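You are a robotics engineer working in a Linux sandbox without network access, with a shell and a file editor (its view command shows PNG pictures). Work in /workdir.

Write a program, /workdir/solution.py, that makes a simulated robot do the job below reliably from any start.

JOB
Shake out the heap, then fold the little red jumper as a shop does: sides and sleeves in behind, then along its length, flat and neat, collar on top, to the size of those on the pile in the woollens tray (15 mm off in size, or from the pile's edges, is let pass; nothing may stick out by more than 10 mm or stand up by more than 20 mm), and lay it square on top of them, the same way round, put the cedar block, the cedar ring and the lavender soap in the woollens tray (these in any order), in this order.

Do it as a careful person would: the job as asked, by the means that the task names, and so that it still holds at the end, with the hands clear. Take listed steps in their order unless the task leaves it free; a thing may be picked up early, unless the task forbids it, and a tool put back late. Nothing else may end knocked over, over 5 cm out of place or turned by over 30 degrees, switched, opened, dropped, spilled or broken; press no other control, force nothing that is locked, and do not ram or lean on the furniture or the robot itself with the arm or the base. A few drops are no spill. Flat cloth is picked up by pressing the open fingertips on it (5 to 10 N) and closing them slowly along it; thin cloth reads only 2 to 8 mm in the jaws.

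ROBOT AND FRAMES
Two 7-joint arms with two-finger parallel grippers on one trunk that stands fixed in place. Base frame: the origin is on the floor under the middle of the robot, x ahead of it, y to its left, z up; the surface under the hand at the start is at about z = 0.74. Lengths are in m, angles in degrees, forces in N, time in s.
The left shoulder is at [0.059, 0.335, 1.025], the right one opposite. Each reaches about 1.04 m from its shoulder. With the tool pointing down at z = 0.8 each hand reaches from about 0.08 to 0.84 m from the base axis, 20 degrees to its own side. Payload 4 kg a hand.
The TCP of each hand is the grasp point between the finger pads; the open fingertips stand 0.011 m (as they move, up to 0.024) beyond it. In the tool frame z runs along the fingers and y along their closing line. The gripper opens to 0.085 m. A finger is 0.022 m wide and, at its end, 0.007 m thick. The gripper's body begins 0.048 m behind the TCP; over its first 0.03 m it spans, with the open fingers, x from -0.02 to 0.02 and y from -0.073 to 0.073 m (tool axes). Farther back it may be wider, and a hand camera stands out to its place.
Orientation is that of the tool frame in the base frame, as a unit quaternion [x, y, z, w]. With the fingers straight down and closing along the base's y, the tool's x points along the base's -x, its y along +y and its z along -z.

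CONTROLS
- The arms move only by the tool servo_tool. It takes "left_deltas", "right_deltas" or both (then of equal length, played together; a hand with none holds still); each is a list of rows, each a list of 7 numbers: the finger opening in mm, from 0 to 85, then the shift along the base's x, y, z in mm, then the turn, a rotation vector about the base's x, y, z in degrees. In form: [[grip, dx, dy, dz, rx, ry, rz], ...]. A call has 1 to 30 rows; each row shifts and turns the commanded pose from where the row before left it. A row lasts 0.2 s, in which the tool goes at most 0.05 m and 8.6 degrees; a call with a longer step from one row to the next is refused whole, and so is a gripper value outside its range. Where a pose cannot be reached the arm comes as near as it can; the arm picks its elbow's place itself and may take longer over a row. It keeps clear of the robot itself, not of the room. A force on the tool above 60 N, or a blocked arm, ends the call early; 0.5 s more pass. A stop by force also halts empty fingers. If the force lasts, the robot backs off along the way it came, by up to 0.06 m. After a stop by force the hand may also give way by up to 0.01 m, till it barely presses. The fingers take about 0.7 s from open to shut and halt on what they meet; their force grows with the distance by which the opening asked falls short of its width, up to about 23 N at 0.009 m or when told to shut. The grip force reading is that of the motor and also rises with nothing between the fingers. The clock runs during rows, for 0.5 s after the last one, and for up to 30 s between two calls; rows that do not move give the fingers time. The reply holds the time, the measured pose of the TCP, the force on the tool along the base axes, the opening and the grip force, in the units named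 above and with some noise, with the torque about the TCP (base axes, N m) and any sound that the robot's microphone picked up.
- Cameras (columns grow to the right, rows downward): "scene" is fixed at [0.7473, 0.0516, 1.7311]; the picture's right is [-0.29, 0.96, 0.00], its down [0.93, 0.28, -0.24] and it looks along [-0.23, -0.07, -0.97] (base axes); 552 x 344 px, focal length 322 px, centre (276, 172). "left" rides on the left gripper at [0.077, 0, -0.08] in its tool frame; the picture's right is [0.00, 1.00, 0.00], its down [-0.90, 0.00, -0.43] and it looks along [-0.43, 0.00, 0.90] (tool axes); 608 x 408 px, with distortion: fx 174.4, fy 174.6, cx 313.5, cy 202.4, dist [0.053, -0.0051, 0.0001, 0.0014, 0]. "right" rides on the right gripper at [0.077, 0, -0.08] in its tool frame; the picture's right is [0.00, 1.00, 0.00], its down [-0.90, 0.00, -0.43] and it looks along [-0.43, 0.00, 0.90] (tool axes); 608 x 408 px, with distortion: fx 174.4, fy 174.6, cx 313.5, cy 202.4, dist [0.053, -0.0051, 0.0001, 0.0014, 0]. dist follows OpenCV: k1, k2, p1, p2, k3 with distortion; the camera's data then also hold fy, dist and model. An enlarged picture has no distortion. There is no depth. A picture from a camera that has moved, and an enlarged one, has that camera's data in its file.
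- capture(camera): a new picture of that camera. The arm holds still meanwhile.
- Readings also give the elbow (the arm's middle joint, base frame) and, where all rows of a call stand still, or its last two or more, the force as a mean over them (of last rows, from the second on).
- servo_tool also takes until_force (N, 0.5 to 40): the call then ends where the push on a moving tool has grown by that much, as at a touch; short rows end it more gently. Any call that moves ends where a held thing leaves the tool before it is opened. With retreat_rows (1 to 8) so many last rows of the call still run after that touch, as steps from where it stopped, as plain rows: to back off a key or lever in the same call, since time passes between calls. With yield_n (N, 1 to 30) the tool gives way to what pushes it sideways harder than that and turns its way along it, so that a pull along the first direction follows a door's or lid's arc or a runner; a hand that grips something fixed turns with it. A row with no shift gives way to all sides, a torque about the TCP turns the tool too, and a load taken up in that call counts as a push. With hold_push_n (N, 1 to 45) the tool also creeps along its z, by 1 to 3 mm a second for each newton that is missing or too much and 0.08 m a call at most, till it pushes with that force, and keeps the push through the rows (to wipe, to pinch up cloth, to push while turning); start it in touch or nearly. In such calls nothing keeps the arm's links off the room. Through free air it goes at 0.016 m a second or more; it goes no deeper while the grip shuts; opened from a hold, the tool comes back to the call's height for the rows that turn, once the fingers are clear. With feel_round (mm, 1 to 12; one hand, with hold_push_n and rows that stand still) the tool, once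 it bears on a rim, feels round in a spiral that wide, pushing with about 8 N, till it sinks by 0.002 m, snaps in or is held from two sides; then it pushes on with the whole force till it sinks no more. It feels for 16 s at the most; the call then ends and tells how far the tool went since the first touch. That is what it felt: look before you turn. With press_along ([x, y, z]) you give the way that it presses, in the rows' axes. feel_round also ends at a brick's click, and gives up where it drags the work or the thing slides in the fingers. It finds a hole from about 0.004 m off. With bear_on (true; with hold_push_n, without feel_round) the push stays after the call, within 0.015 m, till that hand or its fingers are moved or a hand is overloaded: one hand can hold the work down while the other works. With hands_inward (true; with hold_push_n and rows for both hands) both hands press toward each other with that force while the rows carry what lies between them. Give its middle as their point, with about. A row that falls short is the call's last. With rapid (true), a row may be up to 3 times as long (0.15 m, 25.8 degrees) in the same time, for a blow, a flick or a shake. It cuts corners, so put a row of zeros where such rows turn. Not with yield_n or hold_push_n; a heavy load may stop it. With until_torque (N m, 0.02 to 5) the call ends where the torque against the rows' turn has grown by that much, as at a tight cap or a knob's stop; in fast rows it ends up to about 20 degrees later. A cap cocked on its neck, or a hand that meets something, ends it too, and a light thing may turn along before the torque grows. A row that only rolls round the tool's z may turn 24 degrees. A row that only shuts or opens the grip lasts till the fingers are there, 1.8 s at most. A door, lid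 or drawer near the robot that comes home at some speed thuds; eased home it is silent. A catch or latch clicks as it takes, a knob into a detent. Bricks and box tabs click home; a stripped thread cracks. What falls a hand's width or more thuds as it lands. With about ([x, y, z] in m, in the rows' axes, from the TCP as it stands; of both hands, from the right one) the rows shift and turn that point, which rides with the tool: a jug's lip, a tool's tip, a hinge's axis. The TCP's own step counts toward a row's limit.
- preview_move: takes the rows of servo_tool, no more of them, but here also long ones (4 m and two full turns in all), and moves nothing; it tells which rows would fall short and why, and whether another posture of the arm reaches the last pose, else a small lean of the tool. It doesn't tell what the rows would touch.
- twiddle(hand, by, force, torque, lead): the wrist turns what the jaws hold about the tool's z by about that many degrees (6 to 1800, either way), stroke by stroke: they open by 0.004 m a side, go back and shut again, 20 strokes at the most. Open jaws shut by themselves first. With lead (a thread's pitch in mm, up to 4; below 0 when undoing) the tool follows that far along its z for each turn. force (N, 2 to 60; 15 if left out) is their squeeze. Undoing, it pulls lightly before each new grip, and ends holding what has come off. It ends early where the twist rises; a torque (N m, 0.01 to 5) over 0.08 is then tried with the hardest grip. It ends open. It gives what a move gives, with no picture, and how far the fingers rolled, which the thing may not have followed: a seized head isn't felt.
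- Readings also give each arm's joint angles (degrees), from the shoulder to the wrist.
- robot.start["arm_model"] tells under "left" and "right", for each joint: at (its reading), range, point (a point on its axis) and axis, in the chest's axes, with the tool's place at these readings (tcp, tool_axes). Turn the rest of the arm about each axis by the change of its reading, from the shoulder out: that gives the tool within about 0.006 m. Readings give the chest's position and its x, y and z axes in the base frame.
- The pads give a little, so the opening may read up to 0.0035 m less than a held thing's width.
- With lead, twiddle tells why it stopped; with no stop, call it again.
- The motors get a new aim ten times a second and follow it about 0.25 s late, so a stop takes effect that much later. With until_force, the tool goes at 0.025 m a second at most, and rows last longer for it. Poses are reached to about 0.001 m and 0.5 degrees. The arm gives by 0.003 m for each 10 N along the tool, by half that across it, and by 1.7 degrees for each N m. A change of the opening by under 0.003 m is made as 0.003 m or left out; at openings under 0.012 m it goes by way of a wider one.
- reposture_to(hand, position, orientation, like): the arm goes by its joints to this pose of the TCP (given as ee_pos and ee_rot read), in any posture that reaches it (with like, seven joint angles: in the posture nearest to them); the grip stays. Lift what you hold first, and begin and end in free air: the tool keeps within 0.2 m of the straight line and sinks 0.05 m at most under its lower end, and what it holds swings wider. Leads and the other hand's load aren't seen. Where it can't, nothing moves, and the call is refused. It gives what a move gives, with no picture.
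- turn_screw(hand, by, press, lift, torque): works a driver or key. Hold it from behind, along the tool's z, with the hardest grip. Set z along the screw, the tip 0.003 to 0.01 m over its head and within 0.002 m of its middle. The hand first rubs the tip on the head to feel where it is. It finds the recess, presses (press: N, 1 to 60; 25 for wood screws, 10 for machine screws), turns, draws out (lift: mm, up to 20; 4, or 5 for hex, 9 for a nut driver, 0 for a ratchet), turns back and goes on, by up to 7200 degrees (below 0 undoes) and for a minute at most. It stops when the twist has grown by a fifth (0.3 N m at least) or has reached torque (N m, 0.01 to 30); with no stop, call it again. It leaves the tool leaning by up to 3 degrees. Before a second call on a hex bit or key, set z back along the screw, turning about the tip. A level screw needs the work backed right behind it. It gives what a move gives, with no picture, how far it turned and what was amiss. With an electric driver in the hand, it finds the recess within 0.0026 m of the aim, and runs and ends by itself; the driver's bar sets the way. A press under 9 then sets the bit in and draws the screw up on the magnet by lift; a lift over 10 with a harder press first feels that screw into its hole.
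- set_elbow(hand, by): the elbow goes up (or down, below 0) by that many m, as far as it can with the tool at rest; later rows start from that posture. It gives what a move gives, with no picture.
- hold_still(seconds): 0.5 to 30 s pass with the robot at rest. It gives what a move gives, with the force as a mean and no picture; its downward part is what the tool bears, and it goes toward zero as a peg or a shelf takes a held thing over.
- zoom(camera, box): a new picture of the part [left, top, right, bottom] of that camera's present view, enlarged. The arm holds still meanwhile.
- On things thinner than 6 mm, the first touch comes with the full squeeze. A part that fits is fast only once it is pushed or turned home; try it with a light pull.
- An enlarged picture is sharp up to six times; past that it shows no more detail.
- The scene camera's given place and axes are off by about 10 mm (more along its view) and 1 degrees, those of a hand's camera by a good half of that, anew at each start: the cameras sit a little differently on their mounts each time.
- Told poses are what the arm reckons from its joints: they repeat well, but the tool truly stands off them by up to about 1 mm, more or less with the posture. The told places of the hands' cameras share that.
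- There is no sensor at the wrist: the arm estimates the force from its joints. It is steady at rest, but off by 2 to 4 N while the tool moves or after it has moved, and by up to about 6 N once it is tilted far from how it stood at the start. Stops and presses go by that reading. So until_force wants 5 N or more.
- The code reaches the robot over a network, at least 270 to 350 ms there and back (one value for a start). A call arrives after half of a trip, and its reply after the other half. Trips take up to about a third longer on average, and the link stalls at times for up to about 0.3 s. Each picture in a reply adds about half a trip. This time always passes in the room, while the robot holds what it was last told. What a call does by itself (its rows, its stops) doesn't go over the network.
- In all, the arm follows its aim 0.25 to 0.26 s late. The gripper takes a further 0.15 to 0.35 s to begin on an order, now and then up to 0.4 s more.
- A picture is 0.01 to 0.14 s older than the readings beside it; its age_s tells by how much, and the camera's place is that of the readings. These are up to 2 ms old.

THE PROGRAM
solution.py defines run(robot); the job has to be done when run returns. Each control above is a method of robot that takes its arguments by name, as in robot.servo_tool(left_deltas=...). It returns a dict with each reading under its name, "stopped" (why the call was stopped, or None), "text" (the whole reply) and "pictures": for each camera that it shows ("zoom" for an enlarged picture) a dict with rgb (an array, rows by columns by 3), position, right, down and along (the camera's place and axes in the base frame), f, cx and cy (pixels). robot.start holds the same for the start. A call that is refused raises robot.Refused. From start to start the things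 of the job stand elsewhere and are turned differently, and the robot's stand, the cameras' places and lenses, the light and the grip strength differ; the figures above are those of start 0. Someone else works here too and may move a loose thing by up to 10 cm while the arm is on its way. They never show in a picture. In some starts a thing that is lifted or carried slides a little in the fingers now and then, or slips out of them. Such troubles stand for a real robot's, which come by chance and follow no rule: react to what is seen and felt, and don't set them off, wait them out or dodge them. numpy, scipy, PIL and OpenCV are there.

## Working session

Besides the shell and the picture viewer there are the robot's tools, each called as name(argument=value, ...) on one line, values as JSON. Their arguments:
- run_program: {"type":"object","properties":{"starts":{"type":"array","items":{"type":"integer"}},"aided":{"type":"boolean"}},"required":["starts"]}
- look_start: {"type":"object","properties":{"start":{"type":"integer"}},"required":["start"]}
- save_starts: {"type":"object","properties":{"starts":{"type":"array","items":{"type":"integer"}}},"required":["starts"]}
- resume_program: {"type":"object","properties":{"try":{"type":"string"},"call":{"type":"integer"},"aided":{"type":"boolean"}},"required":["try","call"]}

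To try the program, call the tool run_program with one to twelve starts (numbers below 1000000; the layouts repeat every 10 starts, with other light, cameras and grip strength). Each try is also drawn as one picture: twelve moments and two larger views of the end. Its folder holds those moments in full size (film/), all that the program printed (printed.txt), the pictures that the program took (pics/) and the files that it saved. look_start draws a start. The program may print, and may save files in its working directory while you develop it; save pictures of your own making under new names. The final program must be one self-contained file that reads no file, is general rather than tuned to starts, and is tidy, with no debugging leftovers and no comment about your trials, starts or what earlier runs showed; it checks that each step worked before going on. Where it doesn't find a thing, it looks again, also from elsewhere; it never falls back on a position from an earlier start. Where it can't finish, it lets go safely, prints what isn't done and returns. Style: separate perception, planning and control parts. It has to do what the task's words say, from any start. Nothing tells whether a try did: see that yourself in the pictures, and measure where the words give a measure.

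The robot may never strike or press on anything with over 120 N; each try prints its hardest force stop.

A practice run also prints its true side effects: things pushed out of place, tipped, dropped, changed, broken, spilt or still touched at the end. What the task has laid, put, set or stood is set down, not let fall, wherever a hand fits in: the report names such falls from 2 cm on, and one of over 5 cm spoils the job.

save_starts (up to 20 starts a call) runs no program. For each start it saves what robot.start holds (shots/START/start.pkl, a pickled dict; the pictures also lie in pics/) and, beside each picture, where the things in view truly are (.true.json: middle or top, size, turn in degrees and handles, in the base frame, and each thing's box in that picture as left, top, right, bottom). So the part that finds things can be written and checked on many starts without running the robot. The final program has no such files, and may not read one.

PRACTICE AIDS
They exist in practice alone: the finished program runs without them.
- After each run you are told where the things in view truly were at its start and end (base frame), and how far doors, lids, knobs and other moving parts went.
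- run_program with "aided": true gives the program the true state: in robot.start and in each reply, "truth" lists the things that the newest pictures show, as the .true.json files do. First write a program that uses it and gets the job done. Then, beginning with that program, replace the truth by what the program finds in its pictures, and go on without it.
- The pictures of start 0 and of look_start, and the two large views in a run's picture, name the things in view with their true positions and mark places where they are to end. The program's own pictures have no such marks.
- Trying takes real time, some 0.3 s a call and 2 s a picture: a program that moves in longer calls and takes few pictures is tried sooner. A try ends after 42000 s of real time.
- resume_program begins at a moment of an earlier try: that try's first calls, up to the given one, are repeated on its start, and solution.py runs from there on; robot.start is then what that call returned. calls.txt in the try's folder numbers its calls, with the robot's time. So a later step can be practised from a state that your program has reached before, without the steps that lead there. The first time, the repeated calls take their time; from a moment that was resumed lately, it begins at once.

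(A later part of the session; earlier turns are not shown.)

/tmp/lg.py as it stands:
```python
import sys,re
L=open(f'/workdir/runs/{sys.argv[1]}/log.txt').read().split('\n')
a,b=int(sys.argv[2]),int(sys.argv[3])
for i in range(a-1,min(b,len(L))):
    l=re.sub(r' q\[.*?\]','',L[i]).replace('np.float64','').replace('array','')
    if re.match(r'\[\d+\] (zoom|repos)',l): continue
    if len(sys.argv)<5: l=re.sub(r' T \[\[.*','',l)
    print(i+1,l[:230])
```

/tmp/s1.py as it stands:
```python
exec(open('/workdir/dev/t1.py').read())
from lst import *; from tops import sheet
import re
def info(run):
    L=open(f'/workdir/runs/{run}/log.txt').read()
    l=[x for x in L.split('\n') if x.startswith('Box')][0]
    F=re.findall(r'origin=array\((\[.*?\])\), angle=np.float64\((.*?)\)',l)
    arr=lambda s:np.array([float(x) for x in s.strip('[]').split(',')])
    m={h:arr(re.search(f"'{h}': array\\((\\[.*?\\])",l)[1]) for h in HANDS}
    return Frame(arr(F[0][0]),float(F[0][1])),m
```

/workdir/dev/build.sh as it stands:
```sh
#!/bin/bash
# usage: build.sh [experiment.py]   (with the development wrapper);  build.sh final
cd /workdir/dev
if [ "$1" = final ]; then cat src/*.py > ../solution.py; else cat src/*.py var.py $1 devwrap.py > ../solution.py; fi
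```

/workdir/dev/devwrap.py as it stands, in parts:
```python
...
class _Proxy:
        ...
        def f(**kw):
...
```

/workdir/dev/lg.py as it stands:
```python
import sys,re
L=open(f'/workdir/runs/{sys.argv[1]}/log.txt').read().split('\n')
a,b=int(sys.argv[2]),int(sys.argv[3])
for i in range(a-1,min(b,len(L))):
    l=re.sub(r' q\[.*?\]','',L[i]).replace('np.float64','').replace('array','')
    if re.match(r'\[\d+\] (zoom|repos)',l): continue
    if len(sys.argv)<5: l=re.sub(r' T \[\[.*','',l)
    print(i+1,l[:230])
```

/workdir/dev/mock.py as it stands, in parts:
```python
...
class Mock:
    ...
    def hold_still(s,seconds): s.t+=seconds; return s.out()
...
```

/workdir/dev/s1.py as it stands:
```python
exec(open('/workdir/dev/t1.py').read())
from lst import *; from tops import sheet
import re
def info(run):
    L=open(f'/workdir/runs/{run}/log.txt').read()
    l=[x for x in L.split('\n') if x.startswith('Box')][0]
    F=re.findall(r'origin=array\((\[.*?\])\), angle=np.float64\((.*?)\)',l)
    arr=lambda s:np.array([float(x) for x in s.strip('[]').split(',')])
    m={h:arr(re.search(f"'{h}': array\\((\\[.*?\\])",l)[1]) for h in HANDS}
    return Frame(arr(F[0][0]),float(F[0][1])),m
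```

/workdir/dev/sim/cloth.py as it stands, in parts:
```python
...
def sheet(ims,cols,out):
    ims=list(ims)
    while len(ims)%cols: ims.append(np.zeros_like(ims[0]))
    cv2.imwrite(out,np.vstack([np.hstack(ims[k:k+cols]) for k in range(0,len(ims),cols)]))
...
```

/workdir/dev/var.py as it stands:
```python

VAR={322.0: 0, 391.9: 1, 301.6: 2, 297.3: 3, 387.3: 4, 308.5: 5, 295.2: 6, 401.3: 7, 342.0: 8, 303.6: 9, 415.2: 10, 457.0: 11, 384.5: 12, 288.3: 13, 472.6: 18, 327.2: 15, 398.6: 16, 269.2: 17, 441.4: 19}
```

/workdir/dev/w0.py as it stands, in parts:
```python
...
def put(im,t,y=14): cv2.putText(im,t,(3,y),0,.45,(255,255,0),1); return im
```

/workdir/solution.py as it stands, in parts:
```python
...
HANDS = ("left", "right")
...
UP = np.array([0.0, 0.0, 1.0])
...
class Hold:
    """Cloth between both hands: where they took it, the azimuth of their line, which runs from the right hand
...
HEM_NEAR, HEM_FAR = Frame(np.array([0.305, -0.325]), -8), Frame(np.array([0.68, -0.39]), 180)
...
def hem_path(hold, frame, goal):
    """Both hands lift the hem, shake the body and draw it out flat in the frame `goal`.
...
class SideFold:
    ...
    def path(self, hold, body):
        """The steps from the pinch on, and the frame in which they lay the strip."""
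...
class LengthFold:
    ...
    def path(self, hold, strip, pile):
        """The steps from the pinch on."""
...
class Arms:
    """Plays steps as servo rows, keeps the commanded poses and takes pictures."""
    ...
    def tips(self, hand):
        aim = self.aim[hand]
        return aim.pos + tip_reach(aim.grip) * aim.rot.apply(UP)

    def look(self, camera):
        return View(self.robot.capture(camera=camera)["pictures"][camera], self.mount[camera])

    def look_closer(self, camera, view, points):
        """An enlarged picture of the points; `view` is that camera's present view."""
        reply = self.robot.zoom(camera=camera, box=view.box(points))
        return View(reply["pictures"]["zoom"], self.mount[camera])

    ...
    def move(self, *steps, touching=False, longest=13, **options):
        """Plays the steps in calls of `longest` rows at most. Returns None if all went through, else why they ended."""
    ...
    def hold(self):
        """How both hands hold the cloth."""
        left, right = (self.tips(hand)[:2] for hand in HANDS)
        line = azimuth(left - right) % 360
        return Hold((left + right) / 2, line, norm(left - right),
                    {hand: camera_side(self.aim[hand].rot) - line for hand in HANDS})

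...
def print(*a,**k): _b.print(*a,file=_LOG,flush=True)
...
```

View /tmp/a.png

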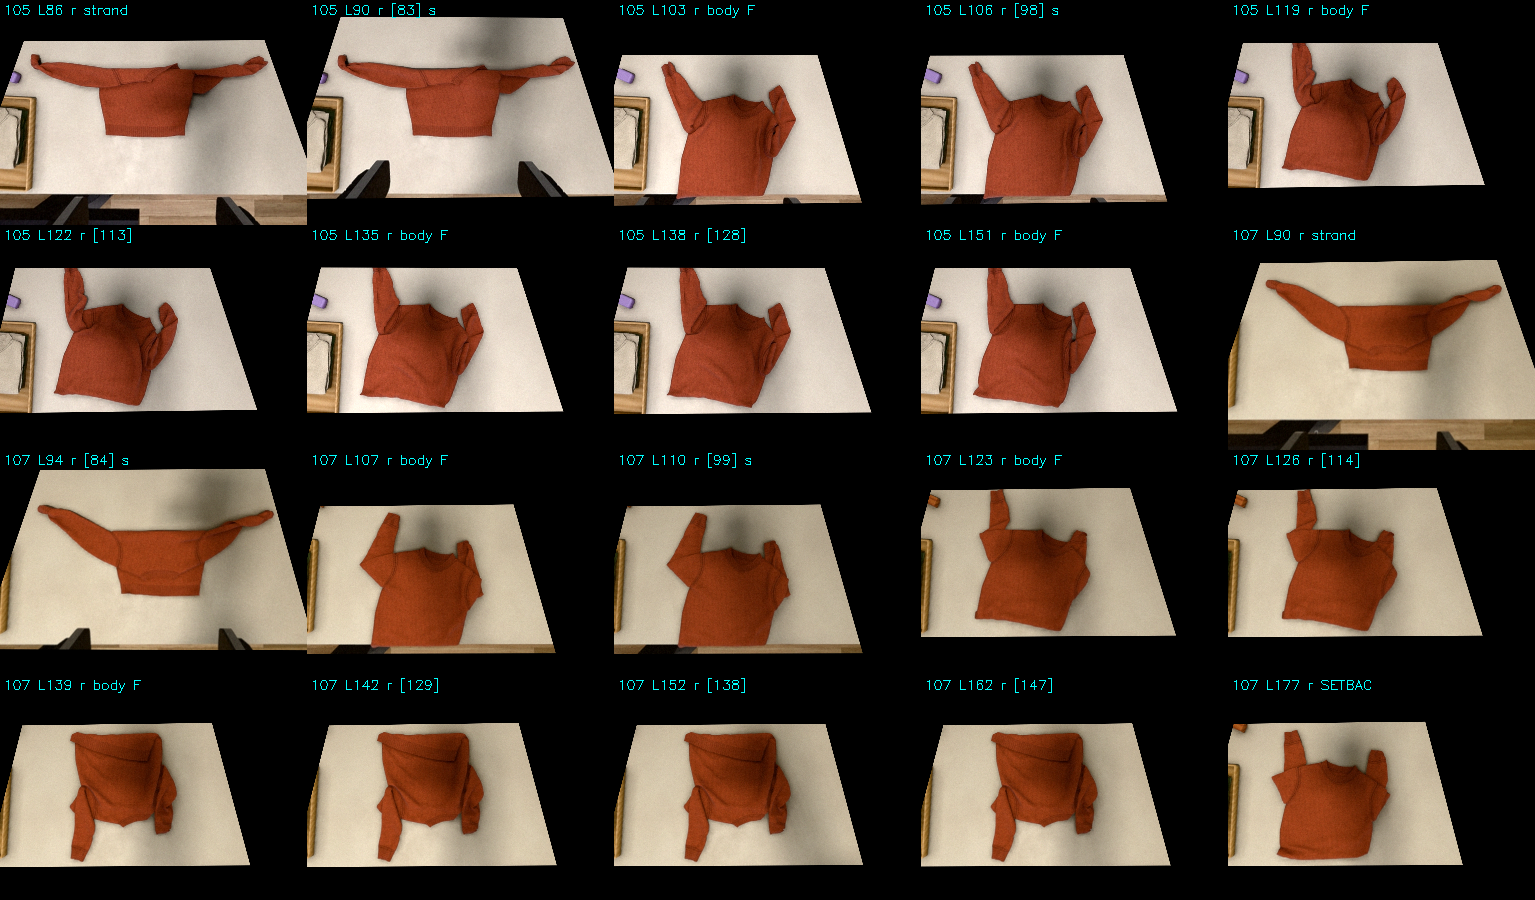

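```bash
cd /workdir/runs; for k in 100 101 102 103 104 105 106 107 108 109 110 111; do echo -n "$k: "; grep -oE "^\[[0-9]+\] servo n[0-9]+r? [0-9]+s" 016_start$k/log.txt | awk '{t=$4; sub(/s/,"",t); if(t+0>=60) printf "%s%s:%s ", $1,$3,t}'; echo; done; tail -3 016_start10[19]/calls.txt; cd /tmp; python3 lg.py 016_start102 146 172
```

```text
100: [43]n3:63 [44]n1:444 [45]n9r:312 [46]n9r:330 [47]n9r:290 [48]n9r:239 [56]n12:99 [57]n8r:136 [58]n8r:139 [59]n8r:149 [60]n8r:143 [70]n12:78 [71]n2:150 [72]n10r:277 [73]n10r:296 [74]n10:345 [75]n10:263 [104]n11:214 [105]n11r:250 [106]n11r:246 [107]n11r:288 [108]n11:141 [119]n11:124 [120]n11r:156 [121]n11r:132 [122]n10r:164 [151]n11:182 [152]n11r:134 [153]n11r:116 [154]n11r:211 [155]n11:129 [166]n11:301 [167]n11r:97 [168]n11r:98 [169]n10r:127 [183]n7:81 [194]n11:86 [195]n13r:100 [196]n13r:96 [197]n13:99 [215]n12:185 [216]n11:187 [217]n10:161 [218]n10:126 [219]n10:79 
101: [32]n1:464 [33]n8r:246 [34]n8r:330 [35]n7r:261 [36]n7r:261 [37]n7:77 [45]n12:126 [46]n8r:124 [47]n8r:111 [48]n8r:125 [49]n7r:135 [59]n12:260 [60]n10r:233 [61]n10r:226 [62]n10:227 [63]n10:188 [75]n11:251 [76]n11r:202 [77]n11r:172 [78]n11r:276 [79]n11:148 [91]n12:201 [92]n7:192 [102]n11:138 [103]n12r:190 [104]n11:167 [105]n11:150 [106]n11:105 [123]n12:398 
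102: [32]n1:428 [33]n9r:294 [34]n9r:317 [35]n9r:278 [36]n9r:252 [44]n12:151 [45]n8r:125 [46]n8r:119 [47]n8r:120 [48]n7r:136 [58]n12:83 [59]n2:408 [60]n10r:292 [61]n10r:358 [62]n10:309 [63]n9:240 [92]n11:232 [93]n11r:279 [94]n11r:246 [95]n11r:206 [96]n11:95 [108]n12:89 [109]n13:133 [118]n11:153 [119]n12r:135 [120]n11:104 [121]n11:175 [122]n11:127 [139]n12:340 [140]n13:431 [141]n13:227 [142]n12:189 [152]n11r:61 [153]n7:72 [154]n7:90 
103: [44]n1:365 [45]n9r:260 [46]n9r:316 [47]n9r:272 [48]n9r:245 [56]n12:118 [57]n8r:128 [58]n8r:114 [59]n8r:132 [60]n7r:130 [70]n12:98 [71]n10r:215 [72]n10r:245 [73]n10:230 [74]n10:137 [103]n11:196 [104]n11r:208 [105]n11r:177 [106]n11r:241 [107]n11:150 [119]n12:173 [120]n7:277 [130]n11:202 [131]n12r:158 [132]n11:135 [133]n11:189 [134]n11:120 [151]n12:273 [152]n13:374 [153]n13:445 [154]n12:226 [164]n11r:77 [165]n7:61 [166]n7:85 [167]n7:83 
104: [44]n1:434 [45]n9r:278 [46]n9r:347 [47]n9r:284 [48]n9r:237 [56]n12:101 [57]n8r:133 [58]n8r:118 [59]n8r:166 [60]n7r:156 [70]n12:121 [71]n10r:264 [72]n10r:313 [73]n10:302 [74]n9:203 [86]n11:262 [87]n11r:219 [88]n11r:191 [89]n11r:302 [90]n11:197 [102]n12:136 [103]n7:134 [113]n11:139 [114]n11r:169 [115]n11:197 [116]n11:137 [117]n11:104 [134]n12:402 
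105: [43]n3:65 [44]n1:489 [45]n9r:352 [46]n9r:357 [47]n9r:291 [48]n9r:184 [56]n12:83 [57]n8r:147 [58]n8r:120 [59]n8r:158 [60]n7r:137 [70]n12:144 [71]n10r:330 [72]n10r:298 [73]n10:356 [74]n9:204 [86]n11:212 [87]n11r:228 [88]n11r:243 [89]n11r:312 [90]n11:257 [91]n5r:64 [101]n11:116 [102]n11r:156 [103]n11r:150 [104]n11r:135 [105]n11:91 [116]n11:175 [117]n11r:215 [118]n11r:141 [119]n11r:241 [120]n11:142 [131]n11:154 [132]n11r:151 [133]n11r:85 [134]n11r:135 [135]n11:74 
106: [43]n3:65 [44]n1:467 [45]n9r:386 [46]n9r:361 [47]n9r:310 [48]n9r:203 [56]n12:104 [57]n8r:118 [58]n8r:105 [59]n8r:106 [60]n7r:122 [70]n12:90 [71]n2:411 [72]n10r:252 [73]n10r:302 [74]n10:349 [75]n10:207 [85]n12:113 [86]n9r:350 [87]n8r:266 [88]n8r:199 [89]n8r:180 [90]n8:86 [99]n12:179 [100]n10r:230 [101]n10r:169 [102]n10:226 [103]n10:112 [113]n12:70 [114]n9r:232 [115]n8r:148 [116]n8r:152 [117]n8r:183 [118]n8:101 [127]n12:63 [128]n2:102 [129]n10r:133 [130]n10r:136 [131]n10:134 [132]n10:60 [143]n12:90 [144]n11:110 [145]n8:71 
107: [44]n1:410 [45]n9r:291 [46]n9r:374 [47]n9r:286 [48]n9r:235 [56]n12:120 [57]n8r:160 [58]n8r:144 [59]n8r:125 [60]n7r:134 [71]n2:152 [72]n10r:246 [73]n10r:236 [74]n10:242 [75]n10:212 [87]n11:246 [88]n11r:227 [89]n11r:186 [90]n11r:305 [91]n11:354 [92]n5r:120 [102]n11:116 [103]n11r:166 [104]n11r:150 [105]n11r:133 [106]n11:105 [117]n11:233 [118]n11r:210 [119]n11r:196 [120]n10r:174 [121]n10:71 [149]n11:113 [150]n11:208 [151]n11:112 [152]n11r:92 [153]n11r:87 [154]n11r:112 [155]n11:73 
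108: [43]n3:65 [44]n1:353 [45]n9r:305 [46]n9r:355 [47]n9r:298 [48]n9r:223 [56]n12:98 [57]n8r:116 [58]n8r:106 [59]n8r:151 [60]n7r:149 [61]n7:62 [71]n2:187 [72]n10r:255 [73]n10r:219 [74]n10:235 [75]n10:219 [87]n11:222 [88]n11r:216 [89]n11r:224 [90]n11r:274 [91]n11:180 [103]n12:182 [104]n7:150 [114]n11:157 [115]n12r:205 [116]n11:162 [117]n11:157 [118]n11:112 [135]n12:374 
109: [31]n3:60 [32]n1:477 [33]n9r:306 [34]n9r:348 [35]n9r:249 [36]n9r:222 [44]n12:121 [45]n8r:134 [46]n8r:139 [47]n8r:152 [48]n8r:153 [58]n12:151 [59]n10r:333 [60]n10r:239 [61]n10:301 [62]n10:197 
110: [43]n3:66 [44]n1:411 [45]n9r:342 [46]n9r:368 [47]n9r:307 [48]n9r:204 [56]n12:125 [57]n8r:158 [58]n8r:143 [59]n8r:138 [60]n8r:143 [70]n12:151 [71]n10r:319 [72]n10r:229 [73]n10:310 [74]n9:166 [86]n11:222 [87]n11r:218 [88]n11r:213 [89]n11r:352 [90]n11:227 [101]n11:167 [102]n11r:166 [103]n11r:132 [104]n10r:200 [105]n10:103 [117]n12:100 [118]n13:119 [128]n11:174 [129]n13r:205 [130]n13r:254 [131]n13:236 [132]n12:126 [149]n12:256 [150]n11:243 [151]n10:190 [152]n10:130 [153]n10:94 
111: [32]n1:471 [33]n9r:319 [34]n9r:358 [35]n9r:319 [36]n9r:215 [44]n12:106 [45]n8r:138 [46]n8r:143 [47]n8r:144 [48]n8r:152 [58]n12:380 [59]n10r:353 [60]n10r:286 [61]n10:410 [62]n9:199 [74]n11:224 [75]n11r:255 [76]n11r:263 [77]n11r:232 [78]n11:103 [89]n11:120 [90]n11r:139 [91]n11r:140 [92]n10r:131 [105]n12:89 [106]n13:110 [116]n11:193 [117]n13r:233 [118]n13r:269 [119]n13:220 [120]n12:118 [137]n12:207 [138]n10:235 [139]n10:346 [140]n10:110 [141]n10:114 [151]n11r:64 
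146 strip Frame(origin=([ 0.305, -0.255]), angle=(-20.146497375190943)) {'sides': [[85, 85, 82, 83, 88, 92], [79, 83, 86, 85, 84, 92]], 'chest': [90, 87], 'neck': [4, 350], 'ext': [-93, 92, -4, 361], 'ang': (1.3)} []
148 [129] servo n4r 7s t=317.5 L[0.359,0.033,1.121] w85.3 F[0.2,-0.4,0.0]
149 [130] capture left
150 Box(frame=Frame(origin=([0.434, 0.02 ]), angle=(-3.591332046648961)), size=([0.18 , 0.185])) Box(frame=Frame(origin=([0.418, 0.053]), angle=(-3.3927702009849026)), size=([0.267, 0.286])) {'left': ([-0.001,  0.   , -0.011, -0.006, 
151 [131] servo n3r 8s t=321.1 L[0.399,0.299,1.051] w85.3 F[0.0,-0.8,0.0]
154 [134] capture right
156 strip Frame(origin=([ 0.305, -0.255]), angle=(-20.15846715924781)) {'sides': [[85, 84, 82, 83, 88, 92], [79, 83, 85, 85, 84, 92]], 'chest': [90, 86], 'neck': [4, 350], 'ext': [-93, 92, -4, 361], 'ang': (1.3)} []
157 [136] servo n7r 10s t=331.3 L[0.508,-0.263,0.852] w81.2 F[0.1,-1.3,0.8] R[0.463,-0.382,0.852] w79.0 F[-1.9,1.5,1.8]
158 [137] capture left
159 [138] capture right
160 [139] servo n12 340s t=336.9 L[0.51,-0.263,0.77] w13.9 F[0.1,-1.8,7.3] R[0.466,-0.387,0.77] w18.9 F[0.7,1.0,16.3]
161 [140] servo n13 431s t=340.5 L[0.603,-0.002,1.04] w12.4 F[-0.2,-1.3,0.1] R[0.588,-0.133,1.04] w10.5 F[-0.6,1.4,-0.9]
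162 [141] servo n13 227s t=344.0 L[0.451,0.082,0.892] w12.4 F[0.4,-1.5,0.7] R[0.443,-0.05,0.893] w10.5 F[-0.5,2.0,1.0]
163 [142] servo n12 189s t=348.4 L[0.392,0.086,0.977] w85.3 F[-0.3,-0.5,0.3] R[0.383,-0.046,0.978] w85.3 F[-1.4,0.3,1.0]
165 [144] servo n5r 6s t=358.0 L[0.358,0.032,1.12] w85.3 F[-0.8,0.1,-0.1]
166 [145] capture left
167 [146] servo n1 3s t=359.6 L[0.365,0.025,1.079] w85.3 F[-1.1,0.4,0.3]
168 [147] capture left
170 [149] servo n2 5s t=362.6 L[0.37,0.114,1.079] w85.3 F[-0.7,-0.6,0.1]
171 [150] capture lefttail: cannot open '016_start10[19]/calls.txt' for reading: No such file or directory
```

```bash
cd /workdir/runs; ls 016_start105/film 016_start107/film; sed -n 84,94p 016_start105/calls.txt | cut -c1-200; cd /tmp; python3 lg.py 016_start105 91 104 x; python3 lg.py 016_start107 95 108 x;  grep -h -E "^body" /workdir/runs/016_start10[148]/log.txt | cut -c1-150
```

```text
016_start105/film:
00_0s.png
01_24s.png
02_44s.png
03_67s.png
04_84s.png
05_107s.png
06_131s.png
07_164s.png
08_194s.png
09_249s.png
10_297s.png
11_338s.png

016_start107/film:
00_0s.png
01_25s.png
02_53s.png
03_70s.png
04_91s.png
05_120s.png
06_151s.png
07_193s.png
08_232s.png
09_273s.png
10_348s.png
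11_394s.png
84 203.2 s capture
85 203.9 s capture
86 208.0 s servo_tool
87 211.1 s servo_tool
88 214.9 s servo_tool
89 218.9 s servo_tool
90 223.1 s servo_tool
91 225.2 s servo_tool
92 227.8 s reposture_to
93 232.9 s reposture_to
94 233.2 s capture
91 [83] servo n7r 11s t=202.8 L[0.442,-0.366,0.864] w31.9 F[1.0,1.0,-0.5] R[0.436,-0.598,0.862] w32.4 F[0.7,2.2,0.1]
92 [84] capture left T [[0.675,-0.122,0.748],[0.686,-0.847,0.748],[0.579,-0.657,0.741],[0.588,-0.375,0.757]] [0.631, -0.537, 0.764] 0.61 0.773
93 [85] capture right T [[0.675,-0.122,0.748],[0.686,-0.847,0.748],[0.579,-0.657,0.741],[0.588,-0.375,0.757]] [0.631, -0.537, 0.764] 0.61 0.773
94 [86] servo n11 212s t=208.0 L[0.441,-0.368,0.768] w2.4 F[-0.8,-0.3,4.7] R[0.437,-0.596,0.767] w1.7 F[1.3,0.3,8.3]
95 [87] servo n11r 228s t=211.1 L[0.457,-0.265,1.195] w2.4 F[-1.9,-0.7,-2.6] R[0.427,-0.51,1.197] w1.7 F[-0.2,1.9,0.0]
96 [88] servo n11r 243s t=214.9 L[0.755,-0.259,1.161] w2.4 F[-0.1,-1.5,-1.3] R[0.728,-0.506,1.166] w1.7 F[0.3,2.7,-1.0]
97 [89] servo n11r 312s t=218.9 L[0.334,-0.208,0.776] w2.4 F[0.5,0.8,0.0] R[0.302,-0.448,0.778] w1.7 F[-0.4,1.3,-0.8]
98 [90] servo n11 257s t=223.1 L[0.28,-0.204,0.892] w85.2 F[2.6,-0.8,0.7] R[0.25,-0.438,0.893] w85.2 F[-0.3,-0.5,-0.8]
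99 [91] servo n5r 64s t=225.2 L[0.397,0.298,1.048] w85.2 F[0.8,0.0,-1.4]
102 [94] capture right T [[0.653,-0.175,0.747],[0.576,-0.519,0.749],[0.45,-0.534,0.741],[0.537,-0.277,0.741]] [0.548, -0.446, 0.742] 0.77 0.772
104 body Frame(origin=([ 0.239, -0.355]), angle=(-12.912048003223585)) [-0.021  0.318] -14.7 True False True
95 [84] servo n8r 11s t=200.6 L[0.413,-0.413,0.862] w31.8 F[-0.8,-1.5,0.4] R[0.408,-0.644,0.861] w31.8 F[-0.1,0.8,-1.3]
96 [85] capture left T [[0.678,-0.158,0.742],[0.675,-0.869,0.746],[0.521,-0.689,0.744],[0.506,-0.366,0.745]] [0.465, -0.53, 0.746] 0.63 0.765
97 [86] capture right T [[0.678,-0.158,0.742],[0.675,-0.869,0.746],[0.521,-0.689,0.744],[0.506,-0.366,0.745]] [0.465, -0.53, 0.746] 0.63 0.765
98 [87] servo n11 246s t=206.1 L[0.415,-0.414,0.768] w2.4 F[-0.5,-0.2,3.7] R[0.41,-0.643,0.767] w2.1 F[1.2,-2.3,10.2]
99 [88] servo n11r 227s t=209.1 L[0.457,-0.264,1.196] w1.8 F[-0.4,-3.3,-4.2] R[0.426,-0.509,1.196] w2.1 F[0.4,1.8,-0.8]
100 [89] servo n11r 186s t=212.2 L[0.756,-0.257,1.163] w1.8 F[-2.8,-2.8,0.8] R[0.728,-0.506,1.165] w2.1 F[0.6,0.4,-1.2]
101 [90] servo n11r 305s t=216.1 L[0.334,-0.206,0.779] w1.8 F[0.0,-1.8,-2.6] R[0.302,-0.448,0.777] w2.1 F[-0.2,1.3,-0.7]
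102 [91] servo n11 354s t=220.3 L[0.282,-0.202,0.893] w85.1 F[0.3,-0.8,-0.9] R[0.25,-0.437,0.892] w85.1 F[-0.3,-0.2,-1.7]
103 [92] servo n5r 120s t=222.2 L[0.398,0.3,1.05] w85.1 F[-0.6,0.9,-0.5]
106 [95] capture right T [[0.655,-0.317,0.746],[0.571,-0.512,0.756],[0.456,-0.572,0.758],[0.531,-0.268,0.751]] [0.539, -0.437, 0.742] 0.74 0.767
108 body Frame(origin=([ 0.24 , -0.357]), angle=(-14.707359910857726)) [0.007 0.308] -9.9 True False True
body Frame(origin=array([ 0.31 , -0.325]), angle=np.float64(-9.902037484400141)) [0.003 0.355] -5.3 True True False
body Frame(origin=array([ 0.31 , -0.325]), angle=np.float64(-9.74617922002522)) [0.002 0.355] -5.2 True True False
body Frame(origin=array([ 0.31 , -0.325]), angle=np.float64(-9.746663239142226)) [0.003 0.355] -5.2 True True False
body Frame(origin=array([ 0.31 , -0.325]), angle=np.float64(-9.77023997812928)) [0.002 0.355] -5.5 True True True
body Frame(origin=array([ 0.309, -0.325]), angle=np.float64(-9.819742126690137)) [0.002 0.356] -5.5 True True True
body Frame(origin=array([ 0.301, -0.325]), angle=np.float64(-7.438725139673762)) [-0.003  0.36 ] -6.1 True True False
body Frame(origin=array([ 0.301, -0.325]), angle=np.float64(-7.40588901474841)) [-0.004  0.359] -6.4 True True False
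body Frame(origin=array([ 0.301, -0.325]), angle=np.float64(-7.40588901474841)) [-0.003  0.359] -6.3 True True False
body Frame(origin=array([ 0.301, -0.324]), angle=np.float64(-7.671527621380356)) [-0.002  0.359] -6.3 True True True
body Frame(origin=array([ 0.301, -0.324]), angle=np.float64(-7.568479264933081)) [-0.002  0.359] -6.3 True True True
body Frame(origin=array([ 0.305, -0.33 ]), angle=np.float64(-4.903199495569637)) [-0.006  0.358] -3.8 True True False
body Frame(origin=array([ 0.304, -0.33 ]), angle=np.float64(-5.118732690331283)) [-0.005  0.359] -3.8 True True False
body Frame(origin=array([ 0.304, -0.33 ]), angle=np.float64(-5.118732690331283)) [-0.005  0.359] -4.0 True True False
body Frame(origin=array([ 0.305, -0.33 ]), angle=np.float64(-5.045092692352154)) [-0.005  0.358] -3.4 True True True
body Frame(origin=array([ 0.305, -0.33 ]), angle=np.float64(-5.003507421235047)) [-0.005  0.358] -3.6 True True True
```

View /workdir/runs/016_start105/film.png

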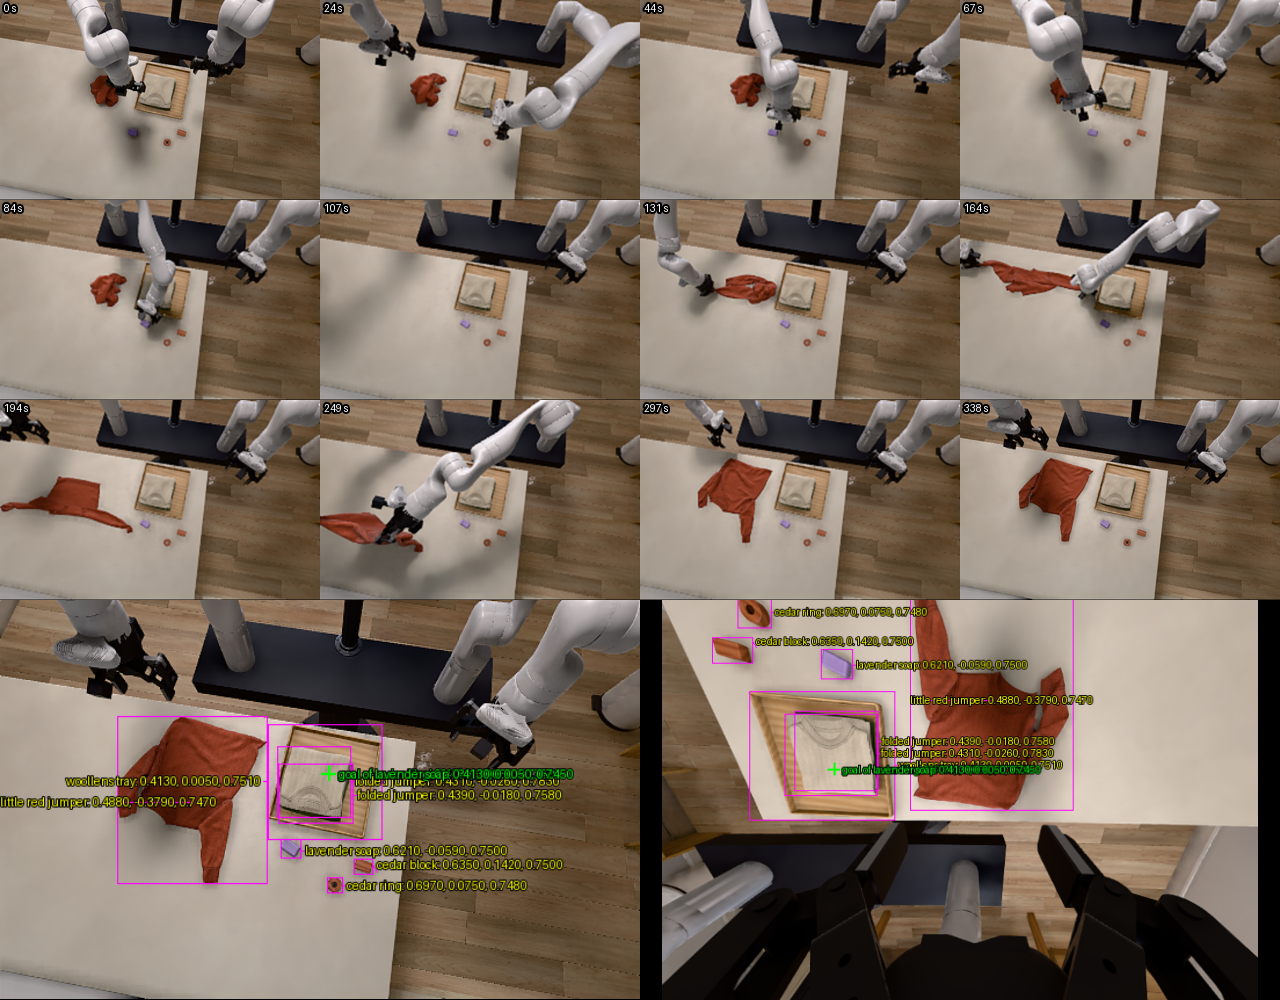

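```bash
cd /workdir/dev; cat > r1.py <<'EOF'
def shots(a,tag):
    for h in HANDS:
        v=a.look(h); t=a.tips(h); y=a.aim[h].rot.apply([0,1,0])
        a.look_closer(h,v,[t+s*.065*y+dz*UP for s in(1,-1) for dz in(-.03,.03)])
    print('SHOT',tag)
def run(robot):
    a=Arms(robot)
    for h in HANDS: a.aim[h].grip=0
    st=hem_path(Hold(np.array([.4,-.4]),90,.23,a.hold().cameras),HEM_NEAR,HEM_NEAR)[-5:]
    print(a.move(st[0],st[1])); shots(a,'brush')
    print(a.move(st[2],st[3])); shots(a,'low')
    print(a.move(st[4])); shots(a,'high')
    robot.hold_still(seconds=1); shots(a,'later')
EOF
./build.sh r1.py; python3 - <<'EOF'
import sys,os,importlib.util,numpy as np
sys.path.insert(0,'/workdir/dev'); from mock import *
os.chdir('/tmp'); sp=importlib.util.spec_from_file_location('sol','/workdir/solution.py'); sol=importlib.util.module_from_spec(sp); sys.modules['sol']=sol; sp.loader.exec_module(sol)
m=Mock(0); m.q={'left':np.radians([38,57,-40,82,38,43,11]),'right':np.radians([-86,71,-84,133,72,63,40])}; m.start=dict(m.start,**{k:v for k,v in m.out().items() if k!='pictures'}); sol.run(m); print(open('/tmp/log.txt').read()[:2500])
EOF
```

```text
[1] servo n5 0s t=1.9 L[0.302,-0.203,0.772] w64.0 F[0,0,0] q[41,56,-38,87,39,40,7] R[0.27,-0.442,0.776] w64.0 F[0,0,0] q[-88,72,-83,133,67,66,44]
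None
[2] capture left T [] 0 1 0.75
[3] zoom left
[4] capture right T [] 0 1 0.75
[5] zoom right
SHOT brush
[6] servo n3 0s t=5.3 L[0.282,-0.2,0.789] w64.0 F[0,0,0] q[42,53,-39,89,38,40,5] R[0.251,-0.44,0.794] w64.0 F[0,0,0] q[-91,71,-86,133,61,68,48]
None
[7] capture left T [] 0 1 0.75
[8] zoom left
[9] capture right T [] 0 1 0.75
[10] zoom right
SHOT low
[11] servo n3 0s t=8.8 L[0.282,-0.202,0.892] w85.0 F[0,0,0] q[39,46,-45,83,32,54,9] R[0.249,-0.437,0.893] w85.0 F[0,0,0] q[-100,59,-106,133,48,72,49]
None
[12] capture left T [] 0 1 0.75
[13] zoom left
[14] capture right T [] 0 1 0.75
[15] zoom right
SHOT high
[16] hold_ n0 0s t=11.8 L[0.282,-0.202,0.892] w85.0 F[0,0,0] q[39,46,-45,83,32,54,9] R[0.249,-0.437,0.893] w85.0 F[0,0,0] q[-100,59,-106,133,48,72,49]
[17] capture left T [] 0 1 0.75
[18] zoom left
[19] capture right T [] 0 1 0.75
[20] zoom right
SHOT later
real 0
```

resume_program(try="016_start105", call=89, aided=true)

```text
start 105: the program ran to its end; ended at 236 s after 20 calls; force stops 0; side effects: none; picture: runs/017_start105/film.png
truly, at the start (base frame, m): little red jumper middle [0.459, -0.317, 0.764], its own corners (two of the hem, then the upper outer ends) [[0.446, -0.414, 0.745], [0.371, -0.232, 0.743], [0.435, -0.275, 0.748], [0.514, -0.312, 0.743]], the middle of its top edge [0.393, -0.341, 0.741], 20% lying open; cedar block middle [0.635, 0.142, 0.75], turned -99.0 degrees; woollens tray top [0.413, 0.005, 0.745], turned -93.0 degrees; cedar ring middle [0.697, 0.075, 0.748], turned 53.0 degrees; lavender soap middle [0.679, -0.115, 0.75], turned -91.0 degrees; folded jumper middle [0.431, -0.026, 0.783], turned -91.0 degrees; folded jumper middle [0.439, -0.018, 0.758], turned -94.0 degrees; woollens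 tray middle [0.413, 0.005, 0.751], turned -93.0 degrees
truly, at the end (base frame, m): little red jumper middle [0.435, -0.389, 0.744], its own corners (two of the hem, then the upper outer ends) [[0.658, -0.175, 0.747], [0.579, -0.519, 0.749], [0.453, -0.534, 0.741], [0.54, -0.276, 0.741]], the middle of its top edge [0.55, -0.445, 0.742], 77% lying open; cedar block middle [0.635, 0.142, 0.75], turned -99.0 degrees; woollens tray top [0.413, 0.005, 0.745], turned -93.0 degrees; cedar ring middle [0.697, 0.075, 0.748], turned 53.0 degrees; lavender soap middle [0.621, -0.059, 0.75], turned -114.0 degrees; folded jumper middle [0.431, -0.026, 0.783], turned -91.0 degrees; folded jumper middle [0.439, -0.018, 0.758], turned -94.0 degrees; woollens tray middle [0.413, 0.005, 0.751], turned -93.0 degrees
```

```bash
cd /workdir/runs/017_start105; sed -E 's/ q\[[^]]*\]//g' log.txt | cut -c1-220; ls pics; cat > /tmp/z1.py <<'EOF'
from w0 import *
run=sys.argv[1]; fs=sorted(glob.glob(f'/workdir/runs/{run}/pics/*zoom*.png'),key=lambda f:int(f.split('/')[-1].split('_')[0]))
ims=[put(cv2.resize(cv2.imread(f),(380,260)),f.split('/')[-1]) for f in fs]; sheet(ims,4,'/tmp/a.png')
EOF
cd /tmp; python3 z1.py 017_start105
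```

```text
[1] servo n5 76s t=221.9 L[0.301,-0.203,0.772] w63.6 F[2.1,-0.3,0.6] R[0.27,-0.442,0.776] w63.6 F[-0.3,-0.4,-1.8]
None
[2] capture left T [[0.729,-0.168,0.747],[0.645,-0.513,0.749],[0.517,-0.525,0.741],[0.602,-0.254,0.741]] [0.613, -0.423, 0.742] 0.84 0.772
[3] zoom left
[4] capture right T [[0.729,-0.168,0.747],[0.645,-0.513,0.749],[0.517,-0.525,0.741],[0.602,-0.254,0.741]] [0.613, -0.423, 0.742] 0.84 0.772
[5] zoom right
SHOT brush
[6] servo n3 82s t=226.3 L[0.282,-0.2,0.789] w63.6 F[0.4,-0.3,1.0] R[0.25,-0.439,0.794] w63.6 F[1.1,0.5,-0.6]
None
[7] capture left T [[0.708,-0.169,0.747],[0.62,-0.515,0.749],[0.492,-0.529,0.741],[0.583,-0.264,0.741]] [0.59, -0.433, 0.742] 0.83 0.786
[8] zoom left
[9] capture right T [[0.708,-0.169,0.747],[0.62,-0.515,0.749],[0.492,-0.529,0.741],[0.583,-0.264,0.741]] [0.59, -0.433, 0.742] 0.83 0.786
[10] zoom right
SHOT low
[11] servo n3 40s t=229.9 L[0.28,-0.201,0.893] w85.2 F[-0.2,-1.4,-1.5] R[0.248,-0.437,0.893] w85.2 F[1.6,0.8,-0.7]
None
[12] capture left T [[0.658,-0.175,0.747],[0.579,-0.519,0.749],[0.453,-0.534,0.741],[0.54,-0.276,0.741]] [0.55, -0.445, 0.742] 0.76 0.772
[13] zoom left
[14] capture right T [[0.658,-0.175,0.747],[0.579,-0.519,0.749],[0.453,-0.534,0.741],[0.54,-0.276,0.741]] [0.55, -0.445, 0.742] 0.78 0.772
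[15] zoom right
SHOT high
[16] hold_ n0 12s t=233.9 L[0.28,-0.201,0.892] w85.2 F[0.4,-0.4,-1.2] R[0.248,-0.437,0.892] w85.2 F[1.5,0.8,-0.4]
[17] capture left T [[0.658,-0.175,0.747],[0.579,-0.519,0.749],[0.453,-0.534,0.741],[0.54,-0.276,0.741]] [0.55, -0.445, 0.742] 0.77 0.772
[18] zoom left
[19] capture right T [[0.658,-0.175,0.747],[0.579,-0.519,0.749],[0.453,-0.534,0.741],[0.54,-0.276,0.741]] [0.55, -0.445, 0.742] 0.77 0.772
[20] zoom right
SHOT later
real 374
119_left.json
119_left.png
120_zoom.json
120_zoom.png
121_right.json
121_right.png
122_zoom.json
122_zoom.png
124_left.json
124_left.png
125_zoom.json
125_zoom.png
126_right.json
126_right.png
127_zoom.json
127_zoom.png
129_left.json
129_left.png
130_zoom.json
130_zoom.png
131_right.json
131_right.png
132_zoom.json
132_zoom.png
135_left.json
135_left.png
136_zoom.json
136_zoom.png
137_right.json
137_right.png
138_zoom.json
138_zoom.png
```

View /tmp/a.png

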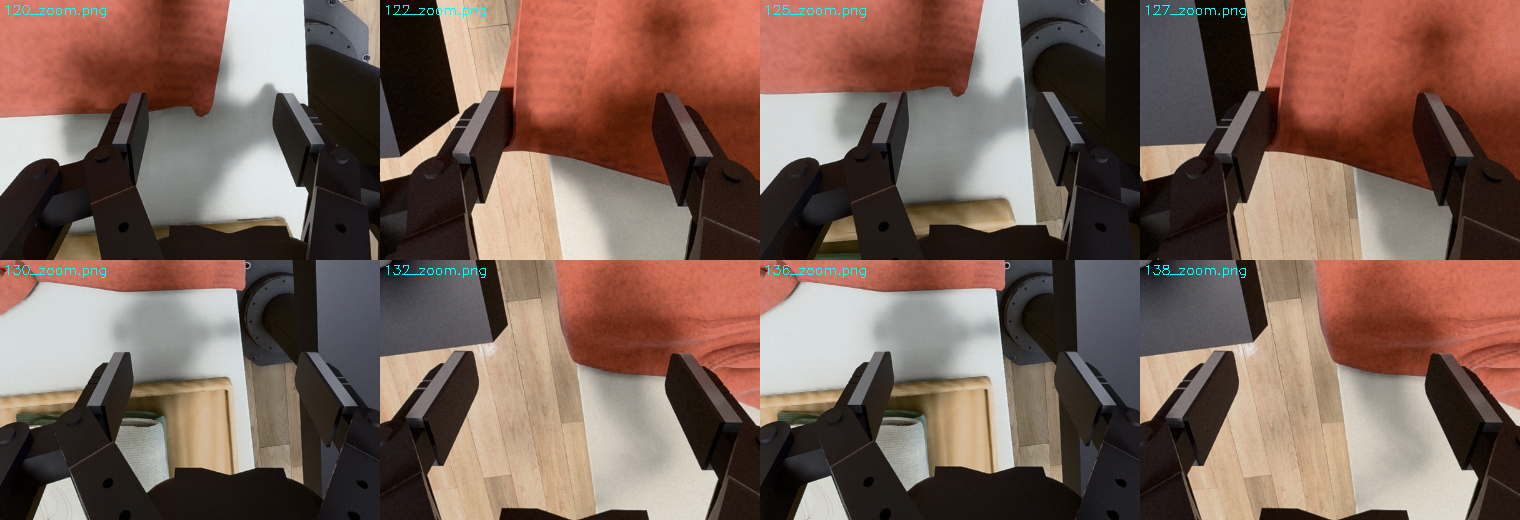

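```bash
cd /workdir/runs/017_start105/pics; python3 -c "
import cv2,numpy as np
o=[]
for f in ('122_zoom.png','127_zoom.png'):
    a=cv2.imread(f); print(a.shape); h,w=a.shape[:2]; c=a[int(.15*h):int(.85*h),int(.1*w):int(.55*w)]; o.append(cv2.resize((255*(c/255)**.6).astype(np.uint8),None,fx=2.5,fy=2.5,interpolation=cv2.INTER_CUBIC))
cv2.imwrite('/tmp/a.png',np.hstack([x[:min(y.shape[0] for y in o)] for x in o]))"; ls ../film
```

```text
(410, 608, 3)
(410, 608, 3)
00_0s.png
01_24s.png
02_37s.png
03_55s.png
04_72s.png
05_84s.png
06_107s.png
07_120s.png
08_152s.png
09_184s.png
10_208s.png
11_236s.png
```

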